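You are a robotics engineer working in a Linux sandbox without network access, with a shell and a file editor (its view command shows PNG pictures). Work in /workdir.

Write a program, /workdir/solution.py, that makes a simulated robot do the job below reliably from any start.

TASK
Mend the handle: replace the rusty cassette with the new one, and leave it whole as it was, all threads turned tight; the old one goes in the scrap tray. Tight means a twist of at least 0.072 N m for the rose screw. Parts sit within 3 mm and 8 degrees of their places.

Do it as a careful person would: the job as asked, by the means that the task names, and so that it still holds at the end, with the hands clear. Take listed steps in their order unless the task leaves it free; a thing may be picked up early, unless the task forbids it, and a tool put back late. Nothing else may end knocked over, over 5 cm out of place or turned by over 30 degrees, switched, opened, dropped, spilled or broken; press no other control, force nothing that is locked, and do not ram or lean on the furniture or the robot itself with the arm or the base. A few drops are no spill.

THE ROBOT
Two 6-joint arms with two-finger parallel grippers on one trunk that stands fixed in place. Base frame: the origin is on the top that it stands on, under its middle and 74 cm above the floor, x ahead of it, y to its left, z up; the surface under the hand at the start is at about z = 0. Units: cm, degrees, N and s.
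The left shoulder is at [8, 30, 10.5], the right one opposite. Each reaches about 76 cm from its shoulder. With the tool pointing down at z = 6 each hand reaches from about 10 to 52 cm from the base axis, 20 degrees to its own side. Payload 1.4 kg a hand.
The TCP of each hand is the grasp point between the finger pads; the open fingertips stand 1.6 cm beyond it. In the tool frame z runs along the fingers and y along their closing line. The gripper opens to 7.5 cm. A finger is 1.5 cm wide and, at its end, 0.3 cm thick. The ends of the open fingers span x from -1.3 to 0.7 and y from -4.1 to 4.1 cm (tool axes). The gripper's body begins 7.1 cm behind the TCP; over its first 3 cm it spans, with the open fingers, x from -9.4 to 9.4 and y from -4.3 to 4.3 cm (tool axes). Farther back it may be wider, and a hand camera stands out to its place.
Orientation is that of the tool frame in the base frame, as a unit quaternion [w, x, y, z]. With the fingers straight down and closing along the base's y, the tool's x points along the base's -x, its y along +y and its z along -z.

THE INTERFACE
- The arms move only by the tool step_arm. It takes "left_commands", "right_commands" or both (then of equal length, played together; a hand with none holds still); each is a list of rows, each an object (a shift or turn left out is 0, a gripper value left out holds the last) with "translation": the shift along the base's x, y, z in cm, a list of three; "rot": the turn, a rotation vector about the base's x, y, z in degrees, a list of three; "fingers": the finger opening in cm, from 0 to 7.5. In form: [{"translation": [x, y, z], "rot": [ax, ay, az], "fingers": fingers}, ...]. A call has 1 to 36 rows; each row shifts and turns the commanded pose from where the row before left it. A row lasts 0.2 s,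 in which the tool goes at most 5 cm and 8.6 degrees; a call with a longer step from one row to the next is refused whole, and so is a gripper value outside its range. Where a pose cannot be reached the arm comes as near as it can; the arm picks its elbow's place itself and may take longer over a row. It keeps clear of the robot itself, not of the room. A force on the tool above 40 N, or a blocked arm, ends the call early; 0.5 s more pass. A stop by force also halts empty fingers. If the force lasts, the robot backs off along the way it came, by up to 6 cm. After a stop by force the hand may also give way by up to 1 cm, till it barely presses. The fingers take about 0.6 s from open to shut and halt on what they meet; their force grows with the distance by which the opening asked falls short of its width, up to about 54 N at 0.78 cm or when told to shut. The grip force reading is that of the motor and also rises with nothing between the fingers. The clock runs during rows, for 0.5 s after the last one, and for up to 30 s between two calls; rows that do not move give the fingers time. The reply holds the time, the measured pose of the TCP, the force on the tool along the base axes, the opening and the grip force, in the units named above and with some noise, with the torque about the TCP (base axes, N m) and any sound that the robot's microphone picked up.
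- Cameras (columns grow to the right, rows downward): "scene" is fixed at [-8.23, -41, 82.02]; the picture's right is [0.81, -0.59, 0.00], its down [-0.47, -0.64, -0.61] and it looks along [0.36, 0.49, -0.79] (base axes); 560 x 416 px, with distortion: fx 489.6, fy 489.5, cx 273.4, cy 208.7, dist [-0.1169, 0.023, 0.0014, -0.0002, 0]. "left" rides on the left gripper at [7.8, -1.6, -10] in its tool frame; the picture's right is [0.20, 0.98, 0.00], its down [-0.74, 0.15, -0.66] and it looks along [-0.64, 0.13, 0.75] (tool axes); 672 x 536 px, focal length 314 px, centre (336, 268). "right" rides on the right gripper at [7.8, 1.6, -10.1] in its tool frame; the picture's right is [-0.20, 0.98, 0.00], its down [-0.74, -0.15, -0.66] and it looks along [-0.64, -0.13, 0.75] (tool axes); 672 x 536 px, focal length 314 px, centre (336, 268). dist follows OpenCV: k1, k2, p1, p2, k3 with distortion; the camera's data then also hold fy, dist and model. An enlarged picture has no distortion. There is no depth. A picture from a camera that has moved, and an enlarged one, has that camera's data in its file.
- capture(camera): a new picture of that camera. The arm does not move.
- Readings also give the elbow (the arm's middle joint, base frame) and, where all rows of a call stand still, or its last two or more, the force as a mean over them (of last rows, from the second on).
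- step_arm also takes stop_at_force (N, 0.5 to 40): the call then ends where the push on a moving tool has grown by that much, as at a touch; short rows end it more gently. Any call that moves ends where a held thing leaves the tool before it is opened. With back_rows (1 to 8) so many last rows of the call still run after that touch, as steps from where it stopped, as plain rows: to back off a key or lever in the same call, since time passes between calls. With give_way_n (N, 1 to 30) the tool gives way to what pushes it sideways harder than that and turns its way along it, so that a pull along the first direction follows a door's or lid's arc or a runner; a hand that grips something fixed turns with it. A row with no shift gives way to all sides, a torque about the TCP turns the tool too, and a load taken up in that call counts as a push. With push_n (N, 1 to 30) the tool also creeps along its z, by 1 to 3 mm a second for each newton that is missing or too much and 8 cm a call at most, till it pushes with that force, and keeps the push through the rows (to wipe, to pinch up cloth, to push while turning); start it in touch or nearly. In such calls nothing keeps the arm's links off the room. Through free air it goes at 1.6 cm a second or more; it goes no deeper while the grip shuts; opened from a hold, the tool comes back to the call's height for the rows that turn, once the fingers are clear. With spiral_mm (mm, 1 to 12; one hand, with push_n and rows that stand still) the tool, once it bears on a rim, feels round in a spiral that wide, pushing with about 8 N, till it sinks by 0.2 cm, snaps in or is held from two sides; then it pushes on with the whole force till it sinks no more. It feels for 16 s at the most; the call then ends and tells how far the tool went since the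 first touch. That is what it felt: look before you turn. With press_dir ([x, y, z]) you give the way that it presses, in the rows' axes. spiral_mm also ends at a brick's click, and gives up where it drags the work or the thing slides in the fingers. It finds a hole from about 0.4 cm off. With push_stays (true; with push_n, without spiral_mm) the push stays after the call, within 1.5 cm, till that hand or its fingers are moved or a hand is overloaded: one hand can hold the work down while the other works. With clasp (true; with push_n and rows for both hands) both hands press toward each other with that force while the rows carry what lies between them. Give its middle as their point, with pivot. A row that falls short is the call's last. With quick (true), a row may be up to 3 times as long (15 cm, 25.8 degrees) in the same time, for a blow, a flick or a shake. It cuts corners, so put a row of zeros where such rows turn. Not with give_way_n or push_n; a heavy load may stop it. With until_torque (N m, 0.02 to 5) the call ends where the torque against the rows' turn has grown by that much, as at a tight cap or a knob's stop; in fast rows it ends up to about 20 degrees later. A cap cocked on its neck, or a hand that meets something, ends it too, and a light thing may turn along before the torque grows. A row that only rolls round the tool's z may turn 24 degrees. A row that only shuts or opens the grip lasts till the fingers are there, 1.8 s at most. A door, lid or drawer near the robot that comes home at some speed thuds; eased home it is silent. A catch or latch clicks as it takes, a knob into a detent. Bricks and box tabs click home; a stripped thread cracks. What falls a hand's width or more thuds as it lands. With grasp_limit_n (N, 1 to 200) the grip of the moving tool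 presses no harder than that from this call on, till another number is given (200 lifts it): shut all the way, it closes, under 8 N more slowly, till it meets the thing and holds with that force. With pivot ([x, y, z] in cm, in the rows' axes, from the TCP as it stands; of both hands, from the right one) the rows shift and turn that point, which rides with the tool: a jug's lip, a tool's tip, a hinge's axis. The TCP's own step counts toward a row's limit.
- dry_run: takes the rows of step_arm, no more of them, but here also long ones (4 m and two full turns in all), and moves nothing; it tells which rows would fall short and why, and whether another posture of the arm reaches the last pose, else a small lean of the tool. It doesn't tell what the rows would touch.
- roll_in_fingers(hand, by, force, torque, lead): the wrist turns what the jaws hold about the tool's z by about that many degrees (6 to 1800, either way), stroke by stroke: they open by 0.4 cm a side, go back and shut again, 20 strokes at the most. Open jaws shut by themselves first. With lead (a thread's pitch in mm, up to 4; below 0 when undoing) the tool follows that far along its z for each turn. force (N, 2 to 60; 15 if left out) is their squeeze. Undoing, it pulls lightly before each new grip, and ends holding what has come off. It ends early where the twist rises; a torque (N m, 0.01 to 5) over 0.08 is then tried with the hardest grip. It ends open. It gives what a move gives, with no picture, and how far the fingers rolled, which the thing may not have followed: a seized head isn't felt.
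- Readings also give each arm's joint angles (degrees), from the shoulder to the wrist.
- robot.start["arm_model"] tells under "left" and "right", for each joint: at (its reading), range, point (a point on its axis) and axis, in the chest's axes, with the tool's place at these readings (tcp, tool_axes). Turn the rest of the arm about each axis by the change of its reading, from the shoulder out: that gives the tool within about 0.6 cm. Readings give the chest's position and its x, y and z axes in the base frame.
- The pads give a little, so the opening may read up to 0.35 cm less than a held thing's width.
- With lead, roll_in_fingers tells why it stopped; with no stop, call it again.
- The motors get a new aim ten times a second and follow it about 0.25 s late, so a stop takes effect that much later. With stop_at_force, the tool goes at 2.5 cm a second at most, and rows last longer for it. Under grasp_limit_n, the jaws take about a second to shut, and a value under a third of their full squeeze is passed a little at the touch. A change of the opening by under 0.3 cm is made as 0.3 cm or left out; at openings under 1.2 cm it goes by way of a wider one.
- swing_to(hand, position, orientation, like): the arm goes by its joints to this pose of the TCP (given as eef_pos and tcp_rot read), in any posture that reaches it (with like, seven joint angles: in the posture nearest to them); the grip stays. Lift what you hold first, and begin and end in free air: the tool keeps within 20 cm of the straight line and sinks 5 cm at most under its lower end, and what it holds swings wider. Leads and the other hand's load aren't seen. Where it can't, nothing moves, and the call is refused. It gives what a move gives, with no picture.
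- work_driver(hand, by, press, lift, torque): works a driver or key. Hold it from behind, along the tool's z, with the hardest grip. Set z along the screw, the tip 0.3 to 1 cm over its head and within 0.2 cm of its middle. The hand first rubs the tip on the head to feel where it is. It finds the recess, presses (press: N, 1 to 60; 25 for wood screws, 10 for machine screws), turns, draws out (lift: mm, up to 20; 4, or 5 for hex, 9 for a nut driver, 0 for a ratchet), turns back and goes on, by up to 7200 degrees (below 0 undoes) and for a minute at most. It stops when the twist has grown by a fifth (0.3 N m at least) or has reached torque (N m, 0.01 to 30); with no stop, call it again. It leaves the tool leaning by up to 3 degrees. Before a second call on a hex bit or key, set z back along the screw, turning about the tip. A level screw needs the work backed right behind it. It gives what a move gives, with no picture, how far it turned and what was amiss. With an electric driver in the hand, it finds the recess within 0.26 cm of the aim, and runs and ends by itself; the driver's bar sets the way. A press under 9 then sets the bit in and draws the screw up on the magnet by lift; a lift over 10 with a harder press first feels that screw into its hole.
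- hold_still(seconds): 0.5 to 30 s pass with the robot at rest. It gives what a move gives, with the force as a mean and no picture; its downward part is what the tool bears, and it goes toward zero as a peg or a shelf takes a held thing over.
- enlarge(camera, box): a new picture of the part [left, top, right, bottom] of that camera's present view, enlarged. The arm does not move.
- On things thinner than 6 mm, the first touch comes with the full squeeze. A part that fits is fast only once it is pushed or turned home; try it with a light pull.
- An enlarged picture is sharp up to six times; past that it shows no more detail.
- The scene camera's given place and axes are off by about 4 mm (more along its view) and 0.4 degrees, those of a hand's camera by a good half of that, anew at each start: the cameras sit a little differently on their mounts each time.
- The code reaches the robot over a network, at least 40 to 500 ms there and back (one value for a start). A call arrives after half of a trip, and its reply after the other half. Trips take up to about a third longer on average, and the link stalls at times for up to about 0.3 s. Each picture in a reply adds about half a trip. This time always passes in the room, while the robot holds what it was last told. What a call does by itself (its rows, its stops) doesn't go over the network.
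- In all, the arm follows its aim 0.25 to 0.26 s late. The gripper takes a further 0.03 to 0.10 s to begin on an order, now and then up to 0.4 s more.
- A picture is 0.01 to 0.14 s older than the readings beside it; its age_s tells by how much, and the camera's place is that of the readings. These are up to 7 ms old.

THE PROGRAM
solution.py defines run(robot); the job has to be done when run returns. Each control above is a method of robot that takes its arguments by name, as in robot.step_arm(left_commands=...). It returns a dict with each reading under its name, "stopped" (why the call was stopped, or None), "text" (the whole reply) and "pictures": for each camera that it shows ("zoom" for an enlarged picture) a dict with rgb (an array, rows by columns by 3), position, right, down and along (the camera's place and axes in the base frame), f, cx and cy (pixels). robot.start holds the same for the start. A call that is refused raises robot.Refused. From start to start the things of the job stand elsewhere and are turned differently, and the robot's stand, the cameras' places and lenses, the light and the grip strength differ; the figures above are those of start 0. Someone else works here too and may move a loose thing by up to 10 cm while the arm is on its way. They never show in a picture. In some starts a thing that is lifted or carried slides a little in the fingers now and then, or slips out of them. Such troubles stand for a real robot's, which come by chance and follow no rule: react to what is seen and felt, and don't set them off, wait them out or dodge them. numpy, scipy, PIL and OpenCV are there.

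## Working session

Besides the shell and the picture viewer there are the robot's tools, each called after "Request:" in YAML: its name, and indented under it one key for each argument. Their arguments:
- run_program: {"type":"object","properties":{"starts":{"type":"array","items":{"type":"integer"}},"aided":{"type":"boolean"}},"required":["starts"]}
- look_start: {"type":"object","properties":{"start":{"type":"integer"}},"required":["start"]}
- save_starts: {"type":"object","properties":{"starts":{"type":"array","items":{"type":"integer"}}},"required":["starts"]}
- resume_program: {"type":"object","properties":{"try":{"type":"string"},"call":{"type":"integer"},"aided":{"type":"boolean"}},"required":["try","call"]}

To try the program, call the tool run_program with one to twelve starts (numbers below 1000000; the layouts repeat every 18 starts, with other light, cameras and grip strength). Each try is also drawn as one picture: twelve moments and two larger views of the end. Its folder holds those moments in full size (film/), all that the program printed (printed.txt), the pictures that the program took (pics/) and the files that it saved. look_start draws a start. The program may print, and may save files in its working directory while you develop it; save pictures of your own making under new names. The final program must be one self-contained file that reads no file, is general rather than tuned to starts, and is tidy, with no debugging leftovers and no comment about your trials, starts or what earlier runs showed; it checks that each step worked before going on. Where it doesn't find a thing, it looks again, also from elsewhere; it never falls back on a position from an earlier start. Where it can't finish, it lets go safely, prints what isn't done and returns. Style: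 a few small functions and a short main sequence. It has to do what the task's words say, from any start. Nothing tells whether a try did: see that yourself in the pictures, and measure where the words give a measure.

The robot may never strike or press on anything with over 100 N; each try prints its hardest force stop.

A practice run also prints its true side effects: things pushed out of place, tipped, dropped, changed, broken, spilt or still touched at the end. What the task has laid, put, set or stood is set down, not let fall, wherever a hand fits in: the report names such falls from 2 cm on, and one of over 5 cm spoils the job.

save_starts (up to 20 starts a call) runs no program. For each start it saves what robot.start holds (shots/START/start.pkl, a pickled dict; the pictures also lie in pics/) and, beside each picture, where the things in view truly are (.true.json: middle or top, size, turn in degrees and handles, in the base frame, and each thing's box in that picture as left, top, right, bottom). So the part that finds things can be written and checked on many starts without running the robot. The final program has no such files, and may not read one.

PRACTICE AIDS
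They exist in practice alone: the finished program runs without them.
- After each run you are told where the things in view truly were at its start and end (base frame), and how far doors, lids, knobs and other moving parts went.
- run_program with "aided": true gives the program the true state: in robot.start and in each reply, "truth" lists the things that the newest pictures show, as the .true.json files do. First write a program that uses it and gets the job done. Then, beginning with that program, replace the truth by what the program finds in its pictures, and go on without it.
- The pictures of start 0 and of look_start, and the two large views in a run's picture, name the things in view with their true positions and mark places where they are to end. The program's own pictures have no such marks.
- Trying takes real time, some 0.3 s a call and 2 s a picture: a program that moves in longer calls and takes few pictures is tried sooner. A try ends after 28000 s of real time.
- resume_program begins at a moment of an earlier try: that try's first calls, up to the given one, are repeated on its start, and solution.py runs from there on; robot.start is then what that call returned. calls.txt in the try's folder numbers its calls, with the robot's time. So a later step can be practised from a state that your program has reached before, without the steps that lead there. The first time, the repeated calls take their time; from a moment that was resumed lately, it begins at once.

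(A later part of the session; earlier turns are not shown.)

```bash
cd /workdir; cat src/1_geo.py src/2_see.py
```

```text
"""Replace the rusty spring cassette of a door handle.

Lever and cover are pulled off, the screws are undone with the fingertips and travel in the rose
plate, the cassettes are swapped, and all is put back. Units are cm, degrees and N. Poses are 4x4
matrices in the door's frame: the base's axes, with the origin on the table under the spindle.
"""
from contextlib import suppress
from dataclasses import dataclass
from itertools import chain, groupby, islice, product

import cv2
import numpy as np
from numpy.linalg import inv, norm
from scipy import ndimage
from scipy.optimize import least_squares
from scipy.spatial.transform import Rotation

DOOR_TOP, PLATE_TOP, SPINDLE_TOP = 3.5, 5.3, 8.5
DOOR = np.array([[-7, -6, DOOR_TOP], [7, -6, DOOR_TOP], [7, 15, DOOR_TOP], [-7, 15, DOOR_TOP]])
SCREWS = (1.8, -1.8)        # their places along y
PITCH, THREAD = .08, 6.6    # a screw's rise a turn, and its turns from tight to loose
TIGHT_TOP, LOOSE_TOP = 5.7, 6.2   # the height of a screw's top
TIP = 1.6                   # from the TCP to the fingertips
TIGHT = 0.072               # N m


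class Failed(Exception):
    """A step did not work."""


class Stuck(Failed):
    """A part does not come off."""


class Askew(Exception):
    """The plate's screws do not meet their threads."""


# ---------------------------------------------------------------- geometry

def rot(vector):
    return cv2.Rodrigues(np.radians(np.asarray(vector, float)))[0]


def rotvec(R):
    return np.degrees(cv2.Rodrigues(R)[0].ravel())


def pose(p=(0, 0, 0), R=np.eye(3)):
    T = np.eye(4)
    T[:3, :3], T[:3, 3] = R, p
    return T


def flat(x, y, z, yaw=0):
    return pose([x, y, z], rot([0, 0, yaw]))


def nudge(x):
    return pose(x[:3], rot(x[3:6]))


def nudges(steps, middle):
    """Poses that shift, and turn about the middle round y, x and z."""
    poses = np.tile(np.eye(4), (len(steps), 1, 1))
    poses[:, :3, :3] = Rotation.from_euler("yxz", steps[:, 3:], degrees=True).as_matrix()
    poses[:, :3, 3] = steps[:, :3] + middle - poses[:, :3, :3] @ middle
    return poses


def about(point, vector):
    R = rot(vector)
    return pose(point - R @ point, R)


def raised(T, dz):
    return pose([0, 0, dz]) @ T


def at_height(T, z):
    return raised(T, z - T[2, 3])


def down(yaw, lean=0):
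    """Fingers down, the camera looking toward yaw, and the fingers leaning that way."""
    return rot([0, 0, yaw]) @ rot([0, -lean, 0]) @ np.diag([-1.0, 1, -1])


def apply(T, points):
    return np.asarray(points, float) @ T[:3, :3].T + T[:3, 3]


def unit(v):
    return v / np.maximum(norm(v, axis=-1, keepdims=True), 1e-9)


def wrap(angle, period=360):
    return (angle + period / 2) % period - period / 2


def heading(v):
    return np.degrees(np.arctan2(v[1], v[0]))


def yaw_of(T):
    return heading(T[:, 1]) - 90


def tilt_of(T):
    return np.degrees(np.arccos(np.clip(T[2, 2], -1, 1)))


def grid(*axes):
    return np.stack(np.meshgrid(*axes, indexing="ij"), -1).reshape(-1, len(axes))


def outside(points, x0, x1, y0, y1):
    """How far the points lie outside a rectangle, seen from above."""
    x, y = points[..., 0], points[..., 1]
    return np.hypot(x - np.clip(x, x0, x1), y - np.clip(y, y0, y1))


# ---------------------------------------------------------------- pictures

class View:
    """A picture with its camera's pose T; log holds the colours' logarithms."""

    def __init__(self, picture):
        u, _, vt = np.linalg.svd(np.transpose([picture["right"], picture["down"], picture["along"]]))
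        self.T = pose(picture["position"], u @ vt)
        self.f, self.centre = picture["f"], np.array([picture["cx"], picture["cy"]]) - .5
        rgb = np.ascontiguousarray(picture["rgb"])
        if picture.get("dist") is not None:
            K = np.array([[self.f, 0, self.centre[0]], [0, picture["fy"], self.centre[1]], [0, 0, 1]])
            rgb = cv2.undistort(rgb, K, np.array(picture["dist"], float))
        self.size = np.array(rgb.shape[1::-1])
        self.log = np.log(rgb.astype(np.float32) + 8)

    def project(self, points, camera=None):
        c = apply(inv(self.T if camera is None else camera), points)
        return self.centre + self.f * c[..., :2] / np.maximum(c[..., 2:], .5)

    def rays(self, pixels):
        xy = (np.asarray(pixels, float) - self.centre) / self.f
        return np.concatenate([xy, np.ones_like(xy[..., :1])], -1)

    def hit(self, pixels, z, camera=None):
        """Where the pixels' rays meet the plane at height z."""
        T = self.T if camera is None else camera
        rays = self.rays(pixels) @ T[:3, :3].T
        return T[:3, 3] + rays * (z - T[2, 3]) / rays[..., 2:]

    def shows(self, pixels, margin=3):
        return np.all((pixels > margin) & (pixels < self.size - 1 - margin), axis=-1)

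    def scale(self, point):
        """Pixels a cm at the point."""
        return self.f / max(apply(inv(self.T), point)[2], 1)

    def blurred(self, sigma):
        return cv2.GaussianBlur(self.log, (0, 0), sigma)


def sample(image, pixels):
    return np.concatenate([cv2.remap(image, rows, None, cv2.INTER_LINEAR, borderMode=cv2.BORDER_REPLICATE)
                           for rows in np.array_split(pixels.astype(np.float32), len(pixels) // 30000 + 1)])


def placed(points, places):
    """The points at each of the places (x, y, z, yaw)."""
    turned = (points[:, 0] + 1j * points[:, 1]) * np.exp(1j * np.radians(places[:, 3:]))
    return np.stack([turned.real, turned.imag, 0 * turned.real + points[:, 2]], -1) + places[:, None, :3]


def mean_at(view, image, points, places, unseen):
    """For each place, the image's mean over the points."""
    pixels = view.project(placed(points, places))
    return np.where(view.shows(pixels), sample(image, pixels), unseen).mean(1)


def match_door(view, places):
    """The place that best shows a white slab with a dark brown handle on it and none round it."""
    image = view.blurred(1)
    pale, light = image[..., 2] - image[..., 0], image[..., 1]
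    bright = light > np.percentile(light, 60) - .7
    wood, white = np.percentile(pale[bright], [20, 97])
    slab = np.clip((pale - wood) / (white - wood) * 3 - 1, 0, 1).astype(np.float32) * bright
    brown = (~bright & (pale < (wood + white) / 2)).astype(np.float32)
    table = (1 - slab) * np.where(bright, 1, .5).astype(np.float32)
    points = grid(np.arange(-8, 8.1, 2), np.linspace(-7, 16, 12), [DOOR_TOP])
    within = outside(points, -7, 7, -6, 15) == 0
    handle = np.r_[grid([-1.5, 0, 1.5], [-1.5, 0, 1.5], [6.1]), grid([0], np.arange(11), [9.8])]
    score = (mean_at(view, slab, points[within], places, .4) + mean_at(view, table, points[~within], places, .5)
             + .7 * mean_at(view, brown, handle, places, .2))
    return flat(*places[score.argmax()])


def door_edges(view, reach):
    """The edges of the door's top, each as (number, two rays through it, its doubt in pixels)."""
    image = view.blurred(.8)
    pixels = view.project(grid(np.linspace(-5, 5, 15), np.linspace(-4, 13, 21), [DOOR_TOP]))
    pixels = pixels[view.shows(pixels)]
    if len(pixels) < 10:
        return []
    colours = sample(image, pixels[None])[0]
    white = np.median(colours[colours[:, 2] >= np.percentile(colours[:, 2], 90) - .2], axis=0)
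    edges = []
    for k in range(4):
        a, b = DOOR[k], DOOR[(k + 1) % 4]
        points = np.linspace(a, b, 100)[2:-2]
        points = points[view.shows(view.project(points), -reach / 2)]
        pixels = view.project(points)
        if len(points) < 12 or norm(pixels[-1] - pixels[0]) < 30:
            continue
        normal = unit(pixels[-1] - pixels[0])[::-1] * [1, -1]
        normal *= np.sign(normal @ (view.project(points[0] + np.cross(b - a, [0, 0, .01])) - pixels[0]))
        face = np.mean((view.project(points - [0, 0, DOOR_TOP]) - pixels) @ normal)
        found = white_edge(view, image, white, pixels[0], pixels[-1], normal, reach, face > 4)
        if found is not None:
            edges.append((k, unit(view.rays(found)), .3 if face < 0 else 3 if face < 5 else .6))
    return edges


def white_edge(view, image, white, start, end, normal, reach, innermost):
    """Two pixels on the straight line near start-end at which the white ends, or None."""
    count = int(norm(end - start) / 3)
    base, offsets, each = np.linspace(start, end, count), np.arange(-reach - 6, reach + 7), np.arange(count)
    pixels = base[:, None] + offsets[:, None] * normal
    profile = sample(image, pixels)
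    drop = -np.gradient(profile[..., 1:].mean(-1), axis=1)
    inner, outer = np.roll(profile, 3, 1), np.roll(profile, -4, 1)
    votes = (np.clip(drop / .03, 0, 1) * view.shows(pixels) * (outer[..., 0] > inner[..., 0] - .8)
             * (abs(inner[..., 2] - inner[..., 0] - white[2] + white[0]) < .13) * (inner[..., 2] > white[2] - .6))
    ends = grid(*[np.arange(2 * reach + 1) + 6] * 2)
    lines = np.rint(np.linspace(ends[:, 0], ends[:, 1], count).T).astype(int)
    score = (votes * (1 + drop))[each, lines].sum(1)
    best, rivals = score.argmax(), score * np.all(ends < ends[score.argmax()] - 3, axis=1)
    if innermost and rivals.max() > score[best] / 2:
        best = rivals.argmax()
    near = lines[best][:, None] + np.arange(-2, 3)
    peak = near[each, drop[each[:, None], near].argmax(1)]
    before, at, after = (drop[each, peak + i] for i in (-1, 0, 1))
    offset = offsets[peak] + (before - after) / 2 / np.minimum(before - 2 * at + after, -1e-6)
    good = (votes[each, peak] > .4) & (at >= before) & (at >= after)
    for tolerance in (1.5, 1, .7, .7):
        if good.sum() < max(10, count / 6):
            return None
        line = np.polyfit(each[good], offset[good], 1)
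        good &= abs(np.polyval(line, each) - offset) < tolerance
    along = each[good].mean() + each[good].std() * np.array([-1, 1])
    return start + np.outer(along / (count - 1), end - start) + np.outer(np.polyval(line, along), normal)


def edge_misfit(camera, edges):
    return np.concatenate([rays @ camera[:3, :3].T @ unit(np.cross(DOOR[k] - camera[:3, 3], DOOR[(k + 1) % 4] - DOOR[k]))
                           * 314 / doubt for k, rays, doubt in edges])


def fingertip(view):
    """The pixel of the near corner of the dark finger in an enlarged picture, or None."""
    red = view.blurred(1.5)[..., 0]
    finger, ground = np.percentile(red[len(red) * 4 // 5:], 8), np.percentile(red, 60)
    labels, _ = ndimage.label(red < .35 * finger + .65 * ground)
    if ground - finger < .5 or not labels[-1].any():
        return None
    rows, columns = np.nonzero(labels == np.bincount(labels[-1][labels[-1] > 0]).argmax())
    points = view.hit(np.c_[columns, rows], TIP, view.mount)
    front = points[:, 0].max()
    if not .3 < np.ptp(points[points[:, 0] > front - .4, 1]) < .85:
        return None
    return view.project([front, points[points[:, 0] > front - .06, 1].mean(), TIP], view.mount)
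```

```bash
cd /workdir; cat src/2_shape.py
```

```text
# ---------------------------------------------------------------- shapes

def ring(radius, z, y=0, count=48):
    a = np.arange(count) * 2 * np.pi / count
    return np.c_[radius * np.cos(a), y + radius * np.sin(a), z + 0 * a]


def drum(*profile):
    return np.concatenate([ring(radius, z) for radius, z in profile])


def square(side, z):
    return apply(flat(0, 0, z, 45), ring(side / 2 ** .5, 0, count=4))


def bar(half, bottom, top, length, bevel):
    return np.r_[grid([-half, half], [0, length - bevel], [bottom + bevel, top - bevel]),
                 grid([bevel - half, half - bevel], [0, length - bevel], [bottom, top]),
                 grid([bevel - half, half - bevel], [length], [bottom + bevel, top - bevel])]


def along(loops, step=.1):
    """Points at even steps along closed lines, and the line's direction at each."""
    points, directions = [], []
    for loop in loops:
        sides = np.roll(loop, -1, 0) - loop
        ends = np.cumsum(norm(sides, axis=1))
        at = np.arange(step / 2, ends[-1], step)
        side = np.searchsorted(ends, at)
        directions.append(unit(sides[side]))
        points.append(loop[side] + sides[side] - (ends[side] - at)[:, None] * directions[-1])
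    return np.concatenate(points), np.concatenate(directions)


def outline(view, T, bodies):
    """The outline of convex bodies at T as the view shows it, in their own frame."""
    pixels = [view.project(apply(T, body)).astype(np.float32) for body in bodies]
    hulls = [cv2.convexHull(each, returnPoints=False).ravel() for each in pixels]
    parts = []
    for body, hull in zip(bodies, hulls):
        points, directions = along([body[hull]])
        free = [all(cv2.pointPolygonTest(each[other], tuple(pixel), True) < 1 for each, other in zip(pixels, hulls))
                for pixel in view.project(apply(T, points))]
        parts.append((points[free], directions[free]))
    return tuple(map(np.concatenate, zip(*parts)))


def slopes(view, sigma):
    """The colours' gradients as complex numbers, in units of the picture's grain."""
    down_, right = np.gradient(view.blurred(sigma), axis=(0, 1))
    slope = right + 1j * down_
    return slope / (3 * np.median(norm(slope[::4, ::4], axis=-1)) + .003)


def sample_complex(image, pixels):
    return sample(image.real, pixels) + 1j * sample(image.imag, pixels)


def normals(view, points, directions):
    return unit(view.project(points + .01 * directions) - view.project(points)) @ [1j, -1]


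def edge_field(view, blur):
    """At an edge, the square of its normal as a complex number."""
    slope = slopes(view, 1.5)
    return ndimage.gaussian_filter((slope ** 2).sum(-1) / (norm(slope, axis=-1) ** 2 + 1), blur)


def on_edges(view, T, lines, places, blur):
    """For each of the places in the frame T, how well the lines run along edges there, up to 1."""
    points, ahead = (apply(T, placed(each, places)) for each in (lines[0], lines[0] + lines[1]))
    pixels = view.project(points)
    score = (sample_complex(edge_field(view, blur), pixels) / normals(view, points, ahead - points) ** 2).real
    return (score * view.shows(pixels)).mean(1)


def peaks(places, score, apart, least):
    """Up to three of the places that score best and lie apart, as poses."""
    for _ in range(3):
        if score.max() > least:
            best = places[score.argmax()]
            peaks.score = score.max()  #DEV
            yield flat(*best)
            score = np.where(norm(places[:, :2] - best[:2], axis=1) < apart, -1, score)


def matches(view, T, lines, places, blur, least=-1):
    """The poses near T at which the lines run best along edges."""
    score = on_edges(view, T, lines, places, blur * view.scale(T[:3, 3]))
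    return (T @ place for place in peaks(places, score, .25, least))


def nearest_edges(view, slope, points, directions, reach):
    """For each point of a line: whether an edge runs near it, its pixel, and the way to its brighter side."""
    normal, offsets = normals(view, points, directions), np.arange(-reach - 1, reach + 2)
    across = np.c_[normal.real, normal.imag]
    pixels = view.project(points)[:, None] + offsets[:, None] * across[:, None]
    turned = sample_complex(slope, pixels) / normal[:, None, None]
    strength, sideways = norm(turned.real, axis=-1), norm(turned.imag, axis=-1)
    crests = ((strength >= np.roll(strength, 1, 1)) & (strength >= np.roll(strength, -1, 1)) & (strength > .7)
              & (sideways < .5 * strength) & (abs(offsets) <= reach) & view.shows(pixels))
    each, peak = np.arange(len(points)), np.argmax(crests * np.log1p(strength) / (1 + (offsets / reach) ** 2), 1)
    before, at, after = (strength[each, peak + i] for i in (-1, 0, 1))
    shift = np.clip((before - after) / 2 / np.minimum(before - 2 * at + after, -1e-6), -1, 1)
    brighter = np.sign(turned.real[each, peak].sum(-1))
    return crests[each, peak], pixels[each, peak] + shift[:, None] * across, brighter[:, None] * across


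def fit_edges(view, T, lines_at, doubt, blur):
    """Fits a pose near T, and how far light bleeds over edges. Gives it and the share of the lines seen."""
    slope, x, doubt = slopes(view, 1.2), np.zeros(7), np.r_[doubt, 1]
    for reach in (8, 5, 3, 2):
        now = T @ nudge(x)
        points, directions = lines_at(now)
        seen, edge, across = nearest_edges(view, slope, apply(now, points), directions @ now[:3, :3].T, reach)

        def misfit(x):
            return ((view.project(apply(T @ nudge(x), points)) - edge) * across).sum(1)[seen] - x[6]

        for _ in range(2):
            weight = 1 / (1 + (3 * misfit(x) / reach) ** 2)
            x = least_squares(lambda x: np.r_[weight * misfit(x) / blur, x / doubt], x, method="lm", ftol=1e-3).x
    fit_edges.x = x  #DEV
    shown = view.shows(view.project(apply(now, points))).mean()
    return T @ nudge(x), np.sum(abs(misfit(x)) < 1.5) / len(points) / max(shown, .7)


def rim_support(view, field, inside, body, poses, gap):
    """For each pose of a convex body: along its outline, the sums of edges, of the fall of inside, and of 1."""
    ways = ring(1, 0, count=24)[:, :2]
    pixels = view.project(body[::1 + (len(body) > 30)] @ poses[:, :3, :3].transpose(0, 2, 1) + poses[:, None, :3, 3])
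    corners = np.take_along_axis(pixels, (pixels @ ways.T).argmax(1)[..., None], 1)
    sides, outward = np.roll(corners, -1, 1) - corners, unit(ways + np.roll(ways, -1, 0))
    return sum(np.array([(sample_complex(field, at) / (outward @ [1, 1j]) ** 2).real * view.shows(at),
                         sample(inside, at - gap * outward) - sample(inside, at + gap * outward), np.ones(at.shape[:2])])
               * (norm(sides, axis=-1) + 1e-3) for at in (corners + share * sides for share in (.17, .5, .83))).sum(-1)


@dataclass(eq=False)
class Part:
    """A thing whose frame T lies at the middle of its underside, and has no yaw when it is mounted."""
    name: str
    colours: tuple          # the least and most logarithms of red and blue over green, and of green over the picture's
    radius: float
    height: float
    seat: float = 0         # the height of its underside when mounted
    tip: float = 0          # the fingertips' height over its underside when it is held
    box: tuple = (0, 0, 0, 0)   # seen from above, it reaches its radius beyond this rectangle
    bodies: tuple = ()      # convex clouds of points
    marks: tuple = ()       # closed lines on its top
    mouth: tuple = ()       # and on its underside, if that looks different
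    hanging: tuple = ()     # the lower ends of what it takes along
    period: int = 180       # it is the same after this turn
    turns: tuple = (0,)     # the yaws at which it is sought
    yaws: tuple = tuple(range(-180, 180, 15))   # from where it can be gripped
    snaps: bool = False     # it is a push fit
    blur: float = 2.5       # the doubt of its edges in pixels
    T: np.ndarray = None

    @property
    def middle(self):
        return np.array([0, self.box[3] / 2, self.height / 2])

    def mounted(self):
        return [flat(0, 0, self.seat, yaw) for yaw in range(0, 360, self.period)]

    def solid(self):
        return (self.T, *self.box, self.radius, self.T[2, 3] + max(self.height, 1.7))

    def band(self, low, high, step):
        """Points at its top's height that lie between low and high beyond its outline."""
        x0, x1, y0, y1 = np.add(self.box, np.array([-1, 1, -1, 1]) * (self.radius + high))
        points = grid(*(np.linspace(a, b, int((b - a) / step) + 2) for a, b in ((x0, x1), (y0, y1))), [self.height])
        beyond = outside(points, *self.box) - self.radius
        return points[(beyond >= low) & (beyond <= high + .01)]

    def underside(self):
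        """Points under and round it, and under what hangs from it."""
        points = self.band(-9, 0, .5) * [1, 1, 0]
        points[points[:, 1] > 2 * self.radius, 2] = 2.8     # a bar
        return np.concatenate([points, *self.bodies, *self.hanging])

    def lines(self, view, T, marks=None):
        shown = self.mouth if self.mouth and apply(inv(T), view.T[:3, 3])[2] < 0 else self.marks[:marks]
        lines = [outline(view, T, self.bodies)] + [along([mark]) for mark in shown]
        return tuple(map(np.concatenate, zip(*lines)))

    def fits(self, view, T, reach, turn, count):
        """So many poses, at most reach and turn from T, that fit its edges, each with the share that it explains."""
        if self.marks and on_spindle(T) and T[2, 3] < SPINDLE_TOP - .8:
            turn = 0    # the spindle holds its yaw, and hides the hole that tells it
        shifts = np.linspace(-reach, reach, 2 * int(reach / .12) + 1)
        doubt = np.array([reach / 2, reach / 2, .2, 3, 3, 6 if turn else .01])
        lines = [each[::3] for each in self.lines(view, T, marks=1 if turn > 15 else None)]
        places = grid(shifts, shifts, [0], range(-12, 13, 2) if any(self.box) else [0])
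        for T in islice(matches(view, T, lines, places, .08), count):
            if self.marks:  # the first is round, and the others tell its yaw
                T, share = fit_edges(view, T, lambda T: self.lines(view, T, marks=1), doubt * [1, 1, 1, 1, 1, .01], self.blur)
            if self.marks[1:]:
                T = next(matches(view, T, along(self.marks[1:]), grid([0], [0], [0], range(-turn, turn + 1, 2)), .03))
            if len(self.marks) != 1:
                T, share = fit_edges(view, T, lambda T: self.lines(view, T), doubt, self.blur)
            yield T, share

    def measure(self, view, guesses, reach, turn, least):
        """Its pose near one of the guesses, if at least that share of its edges is seen there, or None."""
        best, most = None, 0
        for i, guess in enumerate(guesses):
            for T, share in self.fits(view, guess, reach, turn, 1 if i else 3):
                score = share - .12 * min(norm((T - guess)[:3, 3]) / reach, 1.5)
                if share > least and score > most + self.blur / 50 and (T - guess)[2, 3] > -.8:
                    best, most = T, score
                    self.share = share  #DEV
                    if share > .87:
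                        return best
        return best

    def alike(self, view):
        """How like the part's colour each pixel is, up to 1."""
        image = view.blurred(.8)
        colours = np.dstack([image[..., [0, 2]] - image[..., 1:2], image[..., 1] - np.percentile(image[..., 1], 60)])
        return np.exp(-norm((colours - np.clip(colours, *self.colours)) / [.1, .1, .2], axis=-1) ** 2).astype(np.float32)

    def likeness(self, view, T):
        return mean_at(view, self.alike(view), self.band(-9, -.3, .8), np.array([[*T[:3, 3], yaw_of(T)]]), .3)[0]

    def likely(self, view, places):
        """The places at which the picture looks like the part, the best first."""
        alike, step = self.alike(view), 1.6 if self.box[0] else .8
        places = places[view.shows(view.project(places[:, :3])) & (unit(view.T[:3, 3] - places[:, :3])[:, 2] > .55)]
        within = mean_at(view, alike, self.band(-9, -.3, step), places, .3) if len(places) else np.zeros(0)
        places, within = places[within > .4], within[within > .4]
        if not len(places):
            return []
        score = within - mean_at(view, alike, self.band(.8, 1.9, step), places, .1)
        if not any(self.box):
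            score += on_edges(view, np.eye(4), along([ring(self.radius, self.height)], .4), places, 2)
        return list(peaks(places, score, 2, .35))

    def support(self, view, poses, gap):
        """How well each of the poses suits the view's edges and colours, to within the gap."""
        pixels = gap * view.scale(poses[0, :3, 3])
        images = (1 + gap) * edge_field(view, pixels / 2), cv2.GaussianBlur(self.alike(view), (0, 0), pixels / 2)
        edges, fall, length = sum(rim_support(view, *images, body, poses, pixels) for body in self.bodies)
        score = (.6 * edges + .5 * fall) / length
        facing = np.maximum((unit(view.T[:3, 3] - poses[:, :3, 3]) * poses[:, :3, 2]).sum(1), 0)
        for mark in self.marks[:2]:
            edges, _, length = rim_support(view, *images, mark, poses, pixels)
            score += .5 * facing * (edges / length - .2)
        return score

    def tumbled(self, views, seeds):
        """The pose, however tilted, that best suits all the views, or None.

        Many guesses climb at once, each by steps like its best ones before, and the worst drop out."""
        random = np.random.default_rng(0)
        best = np.resize([raised(T, .5) @ about(self.middle, [0, roll, 0]) for T in seeds
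                          for roll in range(0, 360, 90 if any(self.box) else 180)], (100, 4, 4))
        steps = random.normal(size=(100, 250, 6)) * ((1.5, 1.5, 1.5, 15, 15, 15) if any(self.box) else (1.3, 1.3, 1.3, 35, 35, 35))
        for gap in np.maximum(.6 * .88 ** np.arange(16), .12):
            steps[:, :2] = [0] * 6, [0, 0, 0, 180, 0, 0]
            poses = np.array([T @ nudges(some, self.middle) for T, some in zip(best, steps)])
            score = np.mean([self.support(view, poses.reshape(-1, 4, 4), gap) for view in views], 0).reshape(len(best), -1)
            kept = np.argsort(-score.max(1))[:len(best) * 3 // 4 + 1]
            good = steps[kept[:, None], 2 + np.argsort(-score[kept, 2:])[:, :16]]
            best, steps = poses[kept, score[kept].argmax(1)], random.normal(size=(len(kept), 250, 16)) @ (good - good[:, :1]) / 4
        self.score = score.max()  #DEV
        return best[0] if score.max() > .4 else None


class Plate(Part):
    def measure(self, view, guesses, reach, turn, least):
        """Its square hole leaves a quarter turn open, which the screws' holes tell."""
        T = super().measure(view, guesses, reach, min(turn, 44), least)
        if T is None or turn < 45 or on_spindle(T):
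            return T
        rough = np.minimum(norm(slopes(view, 1.5), axis=-1), 1.5)
        holes = np.array([ring(.3, self.height, y) for y in SCREWS])
        return max(T, T @ flat(0, 0, 0, 90), key=lambda T: sample(rough, view.project(apply(T, holes))).mean(1).prod())


class Tray(Part):
    def mounted(self):
        return []

    def measure(self, view, guesses, *_):
        """The pose nearest to the guess that takes in the ground under its colour, some of which may be hidden, or None."""
        guess = next(guesses)
        ground = grid(*[np.arange(-12, 12, .2)] * 2, [0], [0]) + [*guess[:2, 3], 0, 0]
        covered = mean_at(view, self.alike(view), grid([0], [0], [0, self.height]), ground, 0) > .75
        covered = ndimage.binary_opening(covered.reshape(120, 120), iterations=2).ravel()
        if covered.sum() < 900:
            return None
        points = apply(inv(guess), ground[covered, :3][::7])
        places = grid(*[np.arange(-3, 3.1, .2)] * 2, [0], range(-10, 11, 2))
        within = (outside(placed(points, places), -5.9, 5.9, -4.9, 4.9) == 0).mean(1)
        best = np.argmax(within - norm(places * [.01, .01, 0, .002], axis=1))
        self.share = within[best], covered.sum()  #DEV
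        return guess @ inv(flat(*places[best])) if within[best] > .93 else None


def screw_head(view, T):
    """Where in the frame T the top of a screw's head is; not a number if none is seen near its origin."""
    found = T
    for reach, step in ((.45, .025), (.04, .008)):
        places = grid(*[np.arange(-reach, reach, step)] * 2, [0], [0])
        found = next(matches(view, found, along([ring(.29, 0), ring(.36, 0)], .06), places, .015, .4), None)
        if found is None:
            return np.full(3, np.nan)
    return (inv(T) @ found)[:3, 3]


def screw_heads(view, T, top):
    """How far each screw's head seems to be from its place in the frame T, with its top at that height."""
    return [screw_head(view, T @ pose([0, y, top])) for y in SCREWS]


def handle_parts():
    brown = (.25, -1.5, -3), (.65, -.5, -1.05)
    cassette = dict(radius=2.44, height=1, seat=3.5, tip=.15, bodies=(drum((2.44, 0), (2.44, 1)),),
                    marks=(ring(2.44, 1), square(.86, 1), *(ring(.3, 1, y) for y in SCREWS)))
    return [
        Part("lever", brown, 1, 4, 6.1, 2, (0, 0, 0, 10), period=360, turns=range(0, 360, 10), yaws=(-90, 90), snaps=True, blur=14,
             bodies=(drum((1.2, 0), (1.2, .3)), drum((1, 0), (1, 3.88), (.85, 4.03)), bar(.85, 2.85, 3.82, 11, .2))),
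        Part("cover", brown, 2.84, 2.6, 3.5, .9, period=360, yaws=tuple(range(18, 360, 36)), snaps=True,
             bodies=(drum((2.83, 0), (2.85, 2.25), (2.7, 2.6)),), marks=(ring(.68, 2.6),), mouth=(ring(2.6, 0),)),
        Plate("plate", ((-.1, -.2, -.8), (.15, .1, -.15)), 2.5, .8, 4.5, .3,
              yaws=(*range(-45, 46, 15), *range(135, 226, 15)),
              bodies=(drum((2.5, 0), (2.5, .8)),), marks=(ring(2.5, .8), square(.86, .8)),
              hanging=[ring(.25, -1.7, y, 6) for y in SCREWS]),
        Part("rusty cassette", ((.5, -1.2, -1.5), (1, -.5, -.2)), **cassette),
        Part("new cassette", ((-2, .15, -1.5), (-.25, 1, .5)), **cassette),
        Tray("tray", ((.9, -1.3, -3), (2.5, .3, 1)), .7, 2.2, box=(-5.3, 5.3, -4.3, 4.3), turns=range(0, 180, 10),
             bodies=(grid([-9, 9], [-8, 8], [0, 2.2]),))]


def on_spindle(T):
    return norm(T[:2, 3]) < .6


def resting(part, origin, yaw=0):
    """The places (x, y, z, yaw) on the table and the door at which a part may lie."""
    step = .8 if any(part.box) else .35
    places = grid(np.arange(4, 58, step), np.arange(-54, 46, step), [0], np.add(part.turns, yaw)) - np.r_[origin, 0]
    places[outside(places, -7, 7, -6, 15) == 0, 2] = DOOR_TOP
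    return places
```

```bash
cd /workdir; cat src/3_hand.py
```

```text
# ---------------------------------------------------------------- the arms

JOINTS = [0, 1, 3, 4, 5, 6]
# How far the readings may be off: joints, camera mount, base, sag and wrist, which last, and the
# play of the tool's pose, which changes with the posture.
DOUBT = np.r_[1, .7, 1.2, 3, 3, 4, [.17] * 3, [.2] * 3, 1.5, 1.5, .7, .5, [.3] * 3, [.06] * 3, [.2] * 3]
MOUNT, PLAY = slice(6, 12), slice(19, 25)
TRAVEL = 13.6               # at this height of the TCP, hand and load clear everything


class Hand:
    """One arm, which learns from its camera how far its readings are from the truth."""

    def __init__(self, robot, side):
        self.robot, self.side = robot, side
        model, chest = robot.start["arm_model"][side], np.array(robot.start["chest position"])
        self.axis, self.point, self.zero, self.range = (
            np.array(model[key])[JOINTS] for key in ("axis", "point", "at", "range"))
        self.point = self.point + chest
        axes = Rotation.from_matrix(np.transpose(model["tool_axes"])).as_matrix()
        self.rest = pose(model["tcp"] + chest, axes)
        self.origin = np.zeros(3)
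        self.error, self.cov, self.learnt_at = np.zeros(len(DOUBT)), np.diag(DOUBT ** 2), np.zeros(6)
        self.heard = ""
        self.take(robot.start)
        self.aim = self.read
        self.wide = self.view(robot.start["pictures"][side])

    def take(self, reply):
        w, x, y, z = reply[self.side + "_tcp_rot"]
        self.read = pose(reply[self.side + "_eef_pos"], Rotation.from_quat([x, y, z, w]).as_matrix())
        self.q = np.array(reply[self.side + "_joint angles"])[JOINTS]
        self.width = reply[self.side + "_grip_width"]
        self.force = np.array(reply.get(self.side + "_mean force", reply[self.side + "_force"]))
        self.twist = reply[self.side + "_moment"][2]
        self.heard += str(reply.get("heard", ""))
        self.stopped = reply.get("stopped")
        self.reply = reply  #DEV

    def chain(self, q):
        """The tool's pose at these joint angles, and each joint's axis and place."""
        T, axes, points = np.eye(4), [], []
        for axis, point, turn in zip(self.axis, self.point, q - self.zero):
            axes.append(T[:3, :3] @ axis)
            points.append(apply(T, point))
            T = T @ about(point, axis * turn)
        return T @ self.rest, np.array(axes), np.array(points)

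    def joints(self, read):
        """The joint angles for a pose, or None."""
        q, azimuth = self.zero.copy(), heading(read[:3, 3] - self.point[0])
        q[0], q[5] = azimuth * self.axis[0, 2], wrap(yaw_of(read) - azimuth) * self.axis[5, 2]
        for _ in range(12):
            T, axes, points = self.chain(q)
            miss = np.r_[read[:3, 3] - T[:3, 3], rotvec(read[:3, :3] @ T[:3, :3].T)]
            if abs(miss).max() < .01:
                return q
            J = np.r_[np.radians(np.cross(axes, T[:3, 3] - points)).T, axes.T]
            step = np.linalg.solve(J.T @ J + 1e-6 * np.eye(6), J.T @ miss)
            q = q + step * min(1, 25 / abs(step).max())
        return None

    def fading(self, q):
        keep = np.ones(len(DOUBT))
        keep[PLAY] = np.exp(-norm((q - self.learnt_at) * [1, 1, 1, 1, 1, .2]) / 15)
        return keep

    def true(self, read, q, error=None):
        """Where the tool truly is when it reads so."""
        e = self.error * self.fading(q) if error is None else error
        _, axes, points = self.chain(q)
        turns = e[:6].copy()
        turns[1] += e[15] * (norm(points[3, :2] - points[0, :2]) / 35 - 1)
        T = pose(e[12:15] - self.origin)
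        for axis, point, turn in zip(axes, points, turns):
            T = T @ about(point, axis * turn)
        T = T @ pose(e[16:19] @ [axes[4], np.cross(axes[5], axes[4]), axes[5]]) @ read
        return pose(T[:3, 3] + e[19:22], rot(e[22:25]) @ T[:3, :3])

    @property
    def tool(self):
        return self.true(self.read, self.q)

    @property
    def base(self):
        return self.point[0] - self.origin

    def order(self, goal):
        """The reading at which the tool truly is at the goal, and its joint angles or None."""
        read, q = pose(self.origin) @ goal, self.q
        for _ in range(2):
            read = read @ inv(self.true(read, q)) @ goal
            q = self.joints(read)
            if q is None:
                return read, None
        return read @ inv(self.true(read, q)) @ goal, q

    def reaches(self, goal, roll=6):
        """Whether the arm gets there with a bent elbow, short of its joints' ends and with so much roll to spare."""
        q = self.order(goal)[1]
        return q is not None and q[2] > 20 and np.all(abs(q - self.range.mean(1)) < np.ptp(self.range, axis=1) / 2 - [2, 2, 2, 2, 2, roll])

    def effort(self, goal):
        """Grows with the reach and with the wrist's roll."""
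        out = goal[:2, 3] - self.base[:2]
        return norm(out) / 2 + abs(wrap(yaw_of(goal) - heading(out))) / 15

    def within_reach(self, goal):
        """The goal, leant outward as far as the arm needs that."""
        x, y = unit(goal[:2, 3] - self.base[:2])
        for lean in range(0, 46, 3):
            leant = about(goal[:3, 3], [lean * y, -lean * x, 0]) @ goal
            if self.reaches(leant, roll=0):
                return leant
        raise Failed(f"the {self.side} hand cannot reach {goal[:3, 3].round(1)}")

    def hover(self, T, height):
        return self.within_reach(at_height(T, height))

    # ---- moving

    def step(self, rows, **options):
        """Plays rows while the other hand holds its pose. Tells whether they ran to the end."""
        for i in range(0, len(rows), 36):
            commands = {side + "_commands": [{}] * len(rows[i:i + 36]) for side in ("left", "right")}
            commands[self.side + "_commands"] = rows[i:i + 36]
            reply = self.robot.step_arm(**commands, **options)
            self.take(reply)
            if self.stopped or "out of reach" in reply["text"]:
                print("   stop:", (reply["stopped"] or reply["text"].split("out of reach")[1].split("\n")[0])[:200 - 120 * bool(self.stopped)], self.tool[:3, 3])  #DEV
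                self.aim = self.read
                return False
        return True

    def rows(self, goals, speed=2.5, turn=8.4):
        """The rows that lead straight from goal to goal."""
        rows = []
        for goal in goals:
            read = self.order(goal)[0]
            rows += rows_between(self.aim, read, speed, turn)
            self.aim = read
        return rows

    def follow(self, goals, speed=2.5, **options):
        return self.step(self.rows(goals, speed) + [{}], **options)

    def way(self, start, end, step):
        """The poses between two, so far apart at most in the angles of the first joints."""
        a, b = (self.order(self.within_reach(T))[1] for T in (start, end))
        count = int(max(abs(b - a) / np.minimum(step * np.array([1, 1, 1, 2, 2, 3]), 24))) + 2
        return [self.true(self.chain(q)[0], q) for q in np.linspace(a, b, count)]

    def go(self, rows):
        if not self.step(rows + [{}]):
            trouble = "has lost its load" if "left the tool" in str(self.stopped) else "was stopped"
            raise Failed(f"the {self.side} hand {trouble} on its way")

    def travel(self, goal, fingers=None):
        """Up, across and down to the goal, leaning outward wherever the arm needs that."""
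        goals = [self.within_reach(goal)]
        if norm((goal - self.tool)[:2, 3]) > 1.5 or abs(wrap(yaw_of(goal) - yaw_of(self.tool))) > 20:
            height = max(TRAVEL, goal[2, 3])
            way = self.way(at_height(self.tool, height), at_height(goal, height), 24)
            goals = [self.hover(T, height) for T in way] + goals
        rows = self.rows(goals, 3)
        if fingers is not None:
            rows[len(rows) // 2]["fingers"] = fingers
        self.go(rows)

    def move(self, goal, **options):
        return self.follow([goal], **options)

    def settle(self, goal, within=.07):
        """In free air: takes out what the soft joints have left of the way to the goal."""
        read = self.order(goal)[0]
        rows = rows_between(self.aim, read)
        self.aim = read
        if norm(rows[0]["translation"]) > .03 or norm(rows[0]["rot"]) > .2:
            self.step(rows + [{}])
        for gain in (.9, .7, .6):
            shift, turn = read[:3, 3] - self.read[:3, 3], rotvec(read[:3, :3] @ self.read[:3, :3].T)
            if norm(shift) < within and norm(turn) < .7:
                break
            self.step(rows_between(pose(), nudge(gain * np.r_[shift, turn])) + [{}])

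    def rise(self, height):
        self.move(self.hover(self.tool, max(height, self.tool[2, 3])), speed=.8)

    def stand_aside(self):
        """Folds the arm to its own side, where it is out of the other's way."""
        self.travel(flat(*self.base[:2], 0, 40 * np.sign(self.point[0, 1])) @ pose([24, 0, 15], down(0)), fingers=7.5)

    def grip(self, opening):
        self.step([{"fingers": opening}, {}, {}])

    # ---- seeing

    def view(self, picture):
        view = View(picture)
        view.mount = inv(self.read) @ view.T
        view.T = self.camera(view)
        return view

    def camera(self, view):
        return self.tool @ view.mount @ nudge(self.error[MOUNT])

    def look(self):
        self.wide = self.view(self.robot.capture(camera=self.side)["pictures"][self.side])
        return self.wide

    def zoom(self, points, margin):
        """An enlarged picture of the points and so many cm round them."""
        wide, points = self.wide, np.reshape(points, (-1, 3))
        wide.T = self.camera(wide)
        pixels = np.clip(wide.project(points), 0, wide.size)
        span = np.ptp(pixels, axis=0) + 2 * margin * wide.scale(points.mean(0))
        half = wide.size / 2 * np.clip(max(span / wide.size), 1 / 6, .9)
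        middle = np.clip((pixels.min(0) + pixels.max(0)) / 2, half, wide.size - half)
        box = [int(round(edge)) for edge in np.r_[middle - half, middle + half]]
        return self.view(self.robot.enlarge(camera=self.side, box=box)["pictures"]["zoom"])

    def learn(self, view, misfit):
        """Kalman update of the arm's errors by misfit(tool, camera), unless that is implausible."""
        keep = self.fading(self.q)
        root = np.linalg.cholesky(self.cov * np.outer(keep, keep) + np.diag(DOUBT ** 2 * (1 - keep ** 2) + 1e-10))

        def residuals(z):
            error = self.error * keep + root @ z
            tool = self.true(self.read, self.q, error)
            return np.r_[misfit(tool, tool @ view.mount @ nudge(error[MOUNT])), z]

        fit = least_squares(residuals, np.zeros(len(DOUBT)), method="lm", ftol=1e-3)
        self.cost = fit.cost  #DEV
        if fit.cost > 14:
            return False
        self.error, self.learnt_at = self.error * keep + root @ fit.x, self.q
        self.cov = root @ inv(fit.jac.T @ fit.jac) @ root.T
        view.T = self.camera(view)
        return True

    def sight_door(self, first=False):
        """Corrects the arm's errors by the door's edges. Tells whether enough of them were seen."""
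        view = self.look()
        before = self.tool  #DEV
        if first:
            view.T = inv(match_door(view, grid(*[np.arange(-5, 5, .5)] * 2, [0], [-8, -4, 0, 4, 8]))) @ view.T
        edges = door_edges(view, 24 if first else 10)
        for kept in [edges] + [edges[:i] + edges[i + 1:] for i in range(len(edges))]:
            if len(kept) >= (3 if first else 2) and self.learn(view, lambda _, camera: edge_misfit(camera, kept)):
                print("   door", self.side, len(kept), "of", len(edges), round(self.cost, 1), self.tool[:3, 3] - before[:3, 3], rotvec(self.tool[:3, :3] @ before[:3, :3].T))  #DEV
                return True
        print("   door NOT SEEN", self.side, len(edges)); dump("nodoor", self, view)  #DEV
        return False

    def turn_to(self, goal):
        """Under a sideways load, which the readings do not show: turns the tool as the goal, by the door's edges."""
        def residuals(x):
            camera = pose(x[:3]) @ about(tool[:3, 3], x[3:]) @ view.T
            return np.r_[edge_misfit(camera, edges) if edges else [], x / [.1, .1, .1, .4, .4, .4]]

        for _ in range(6):
            view, tool = self.look(), self.tool
            edges = door_edges(view, 10)
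            bend = least_squares(residuals, np.zeros(6), loss="soft_l1").x
            turn = rotvec(goal[:3, :3] @ tool[:3, :3].T) - bend[3:]
            print("   turn", len(edges), "read", (tool - goal)[:3, 3], "bend", bend, "turn", turn, self.force); self.turn = turn  #DEV
            if norm(turn[:2]) < .22 and abs(turn[2]) < .5:
                break
            self.step(rows_between(pose(), nudge(np.r_[0, 0, 0, turn])) + [{}])

    def sight_tip(self, side):
        """Corrects the camera's place on the hand by one fingertip."""
        corner = np.array([.57, side * (self.width / 2 + .15), TIP])
        view = self.zoom(apply(self.tool, corner), 0)
        pixel = fingertip(view)
        dump("tip", self, view)  #DEV
        return pixel is not None and self.learn(
            view, lambda tool, camera: (view.project(apply(tool, corner), camera) - pixel) / 2.5)


def rows_between(a, b, longest=4.5, widest=8.4):
    shift, turn = b[:3, 3] - a[:3, 3], rotvec(b[:3, :3] @ a[:3, :3].T)
    count = int(max(norm(shift) / longest, norm(turn) / widest)) + 1
    return [{"translation": (shift / count).tolist(), "rot": (turn / count).tolist()} for _ in range(count)]
```

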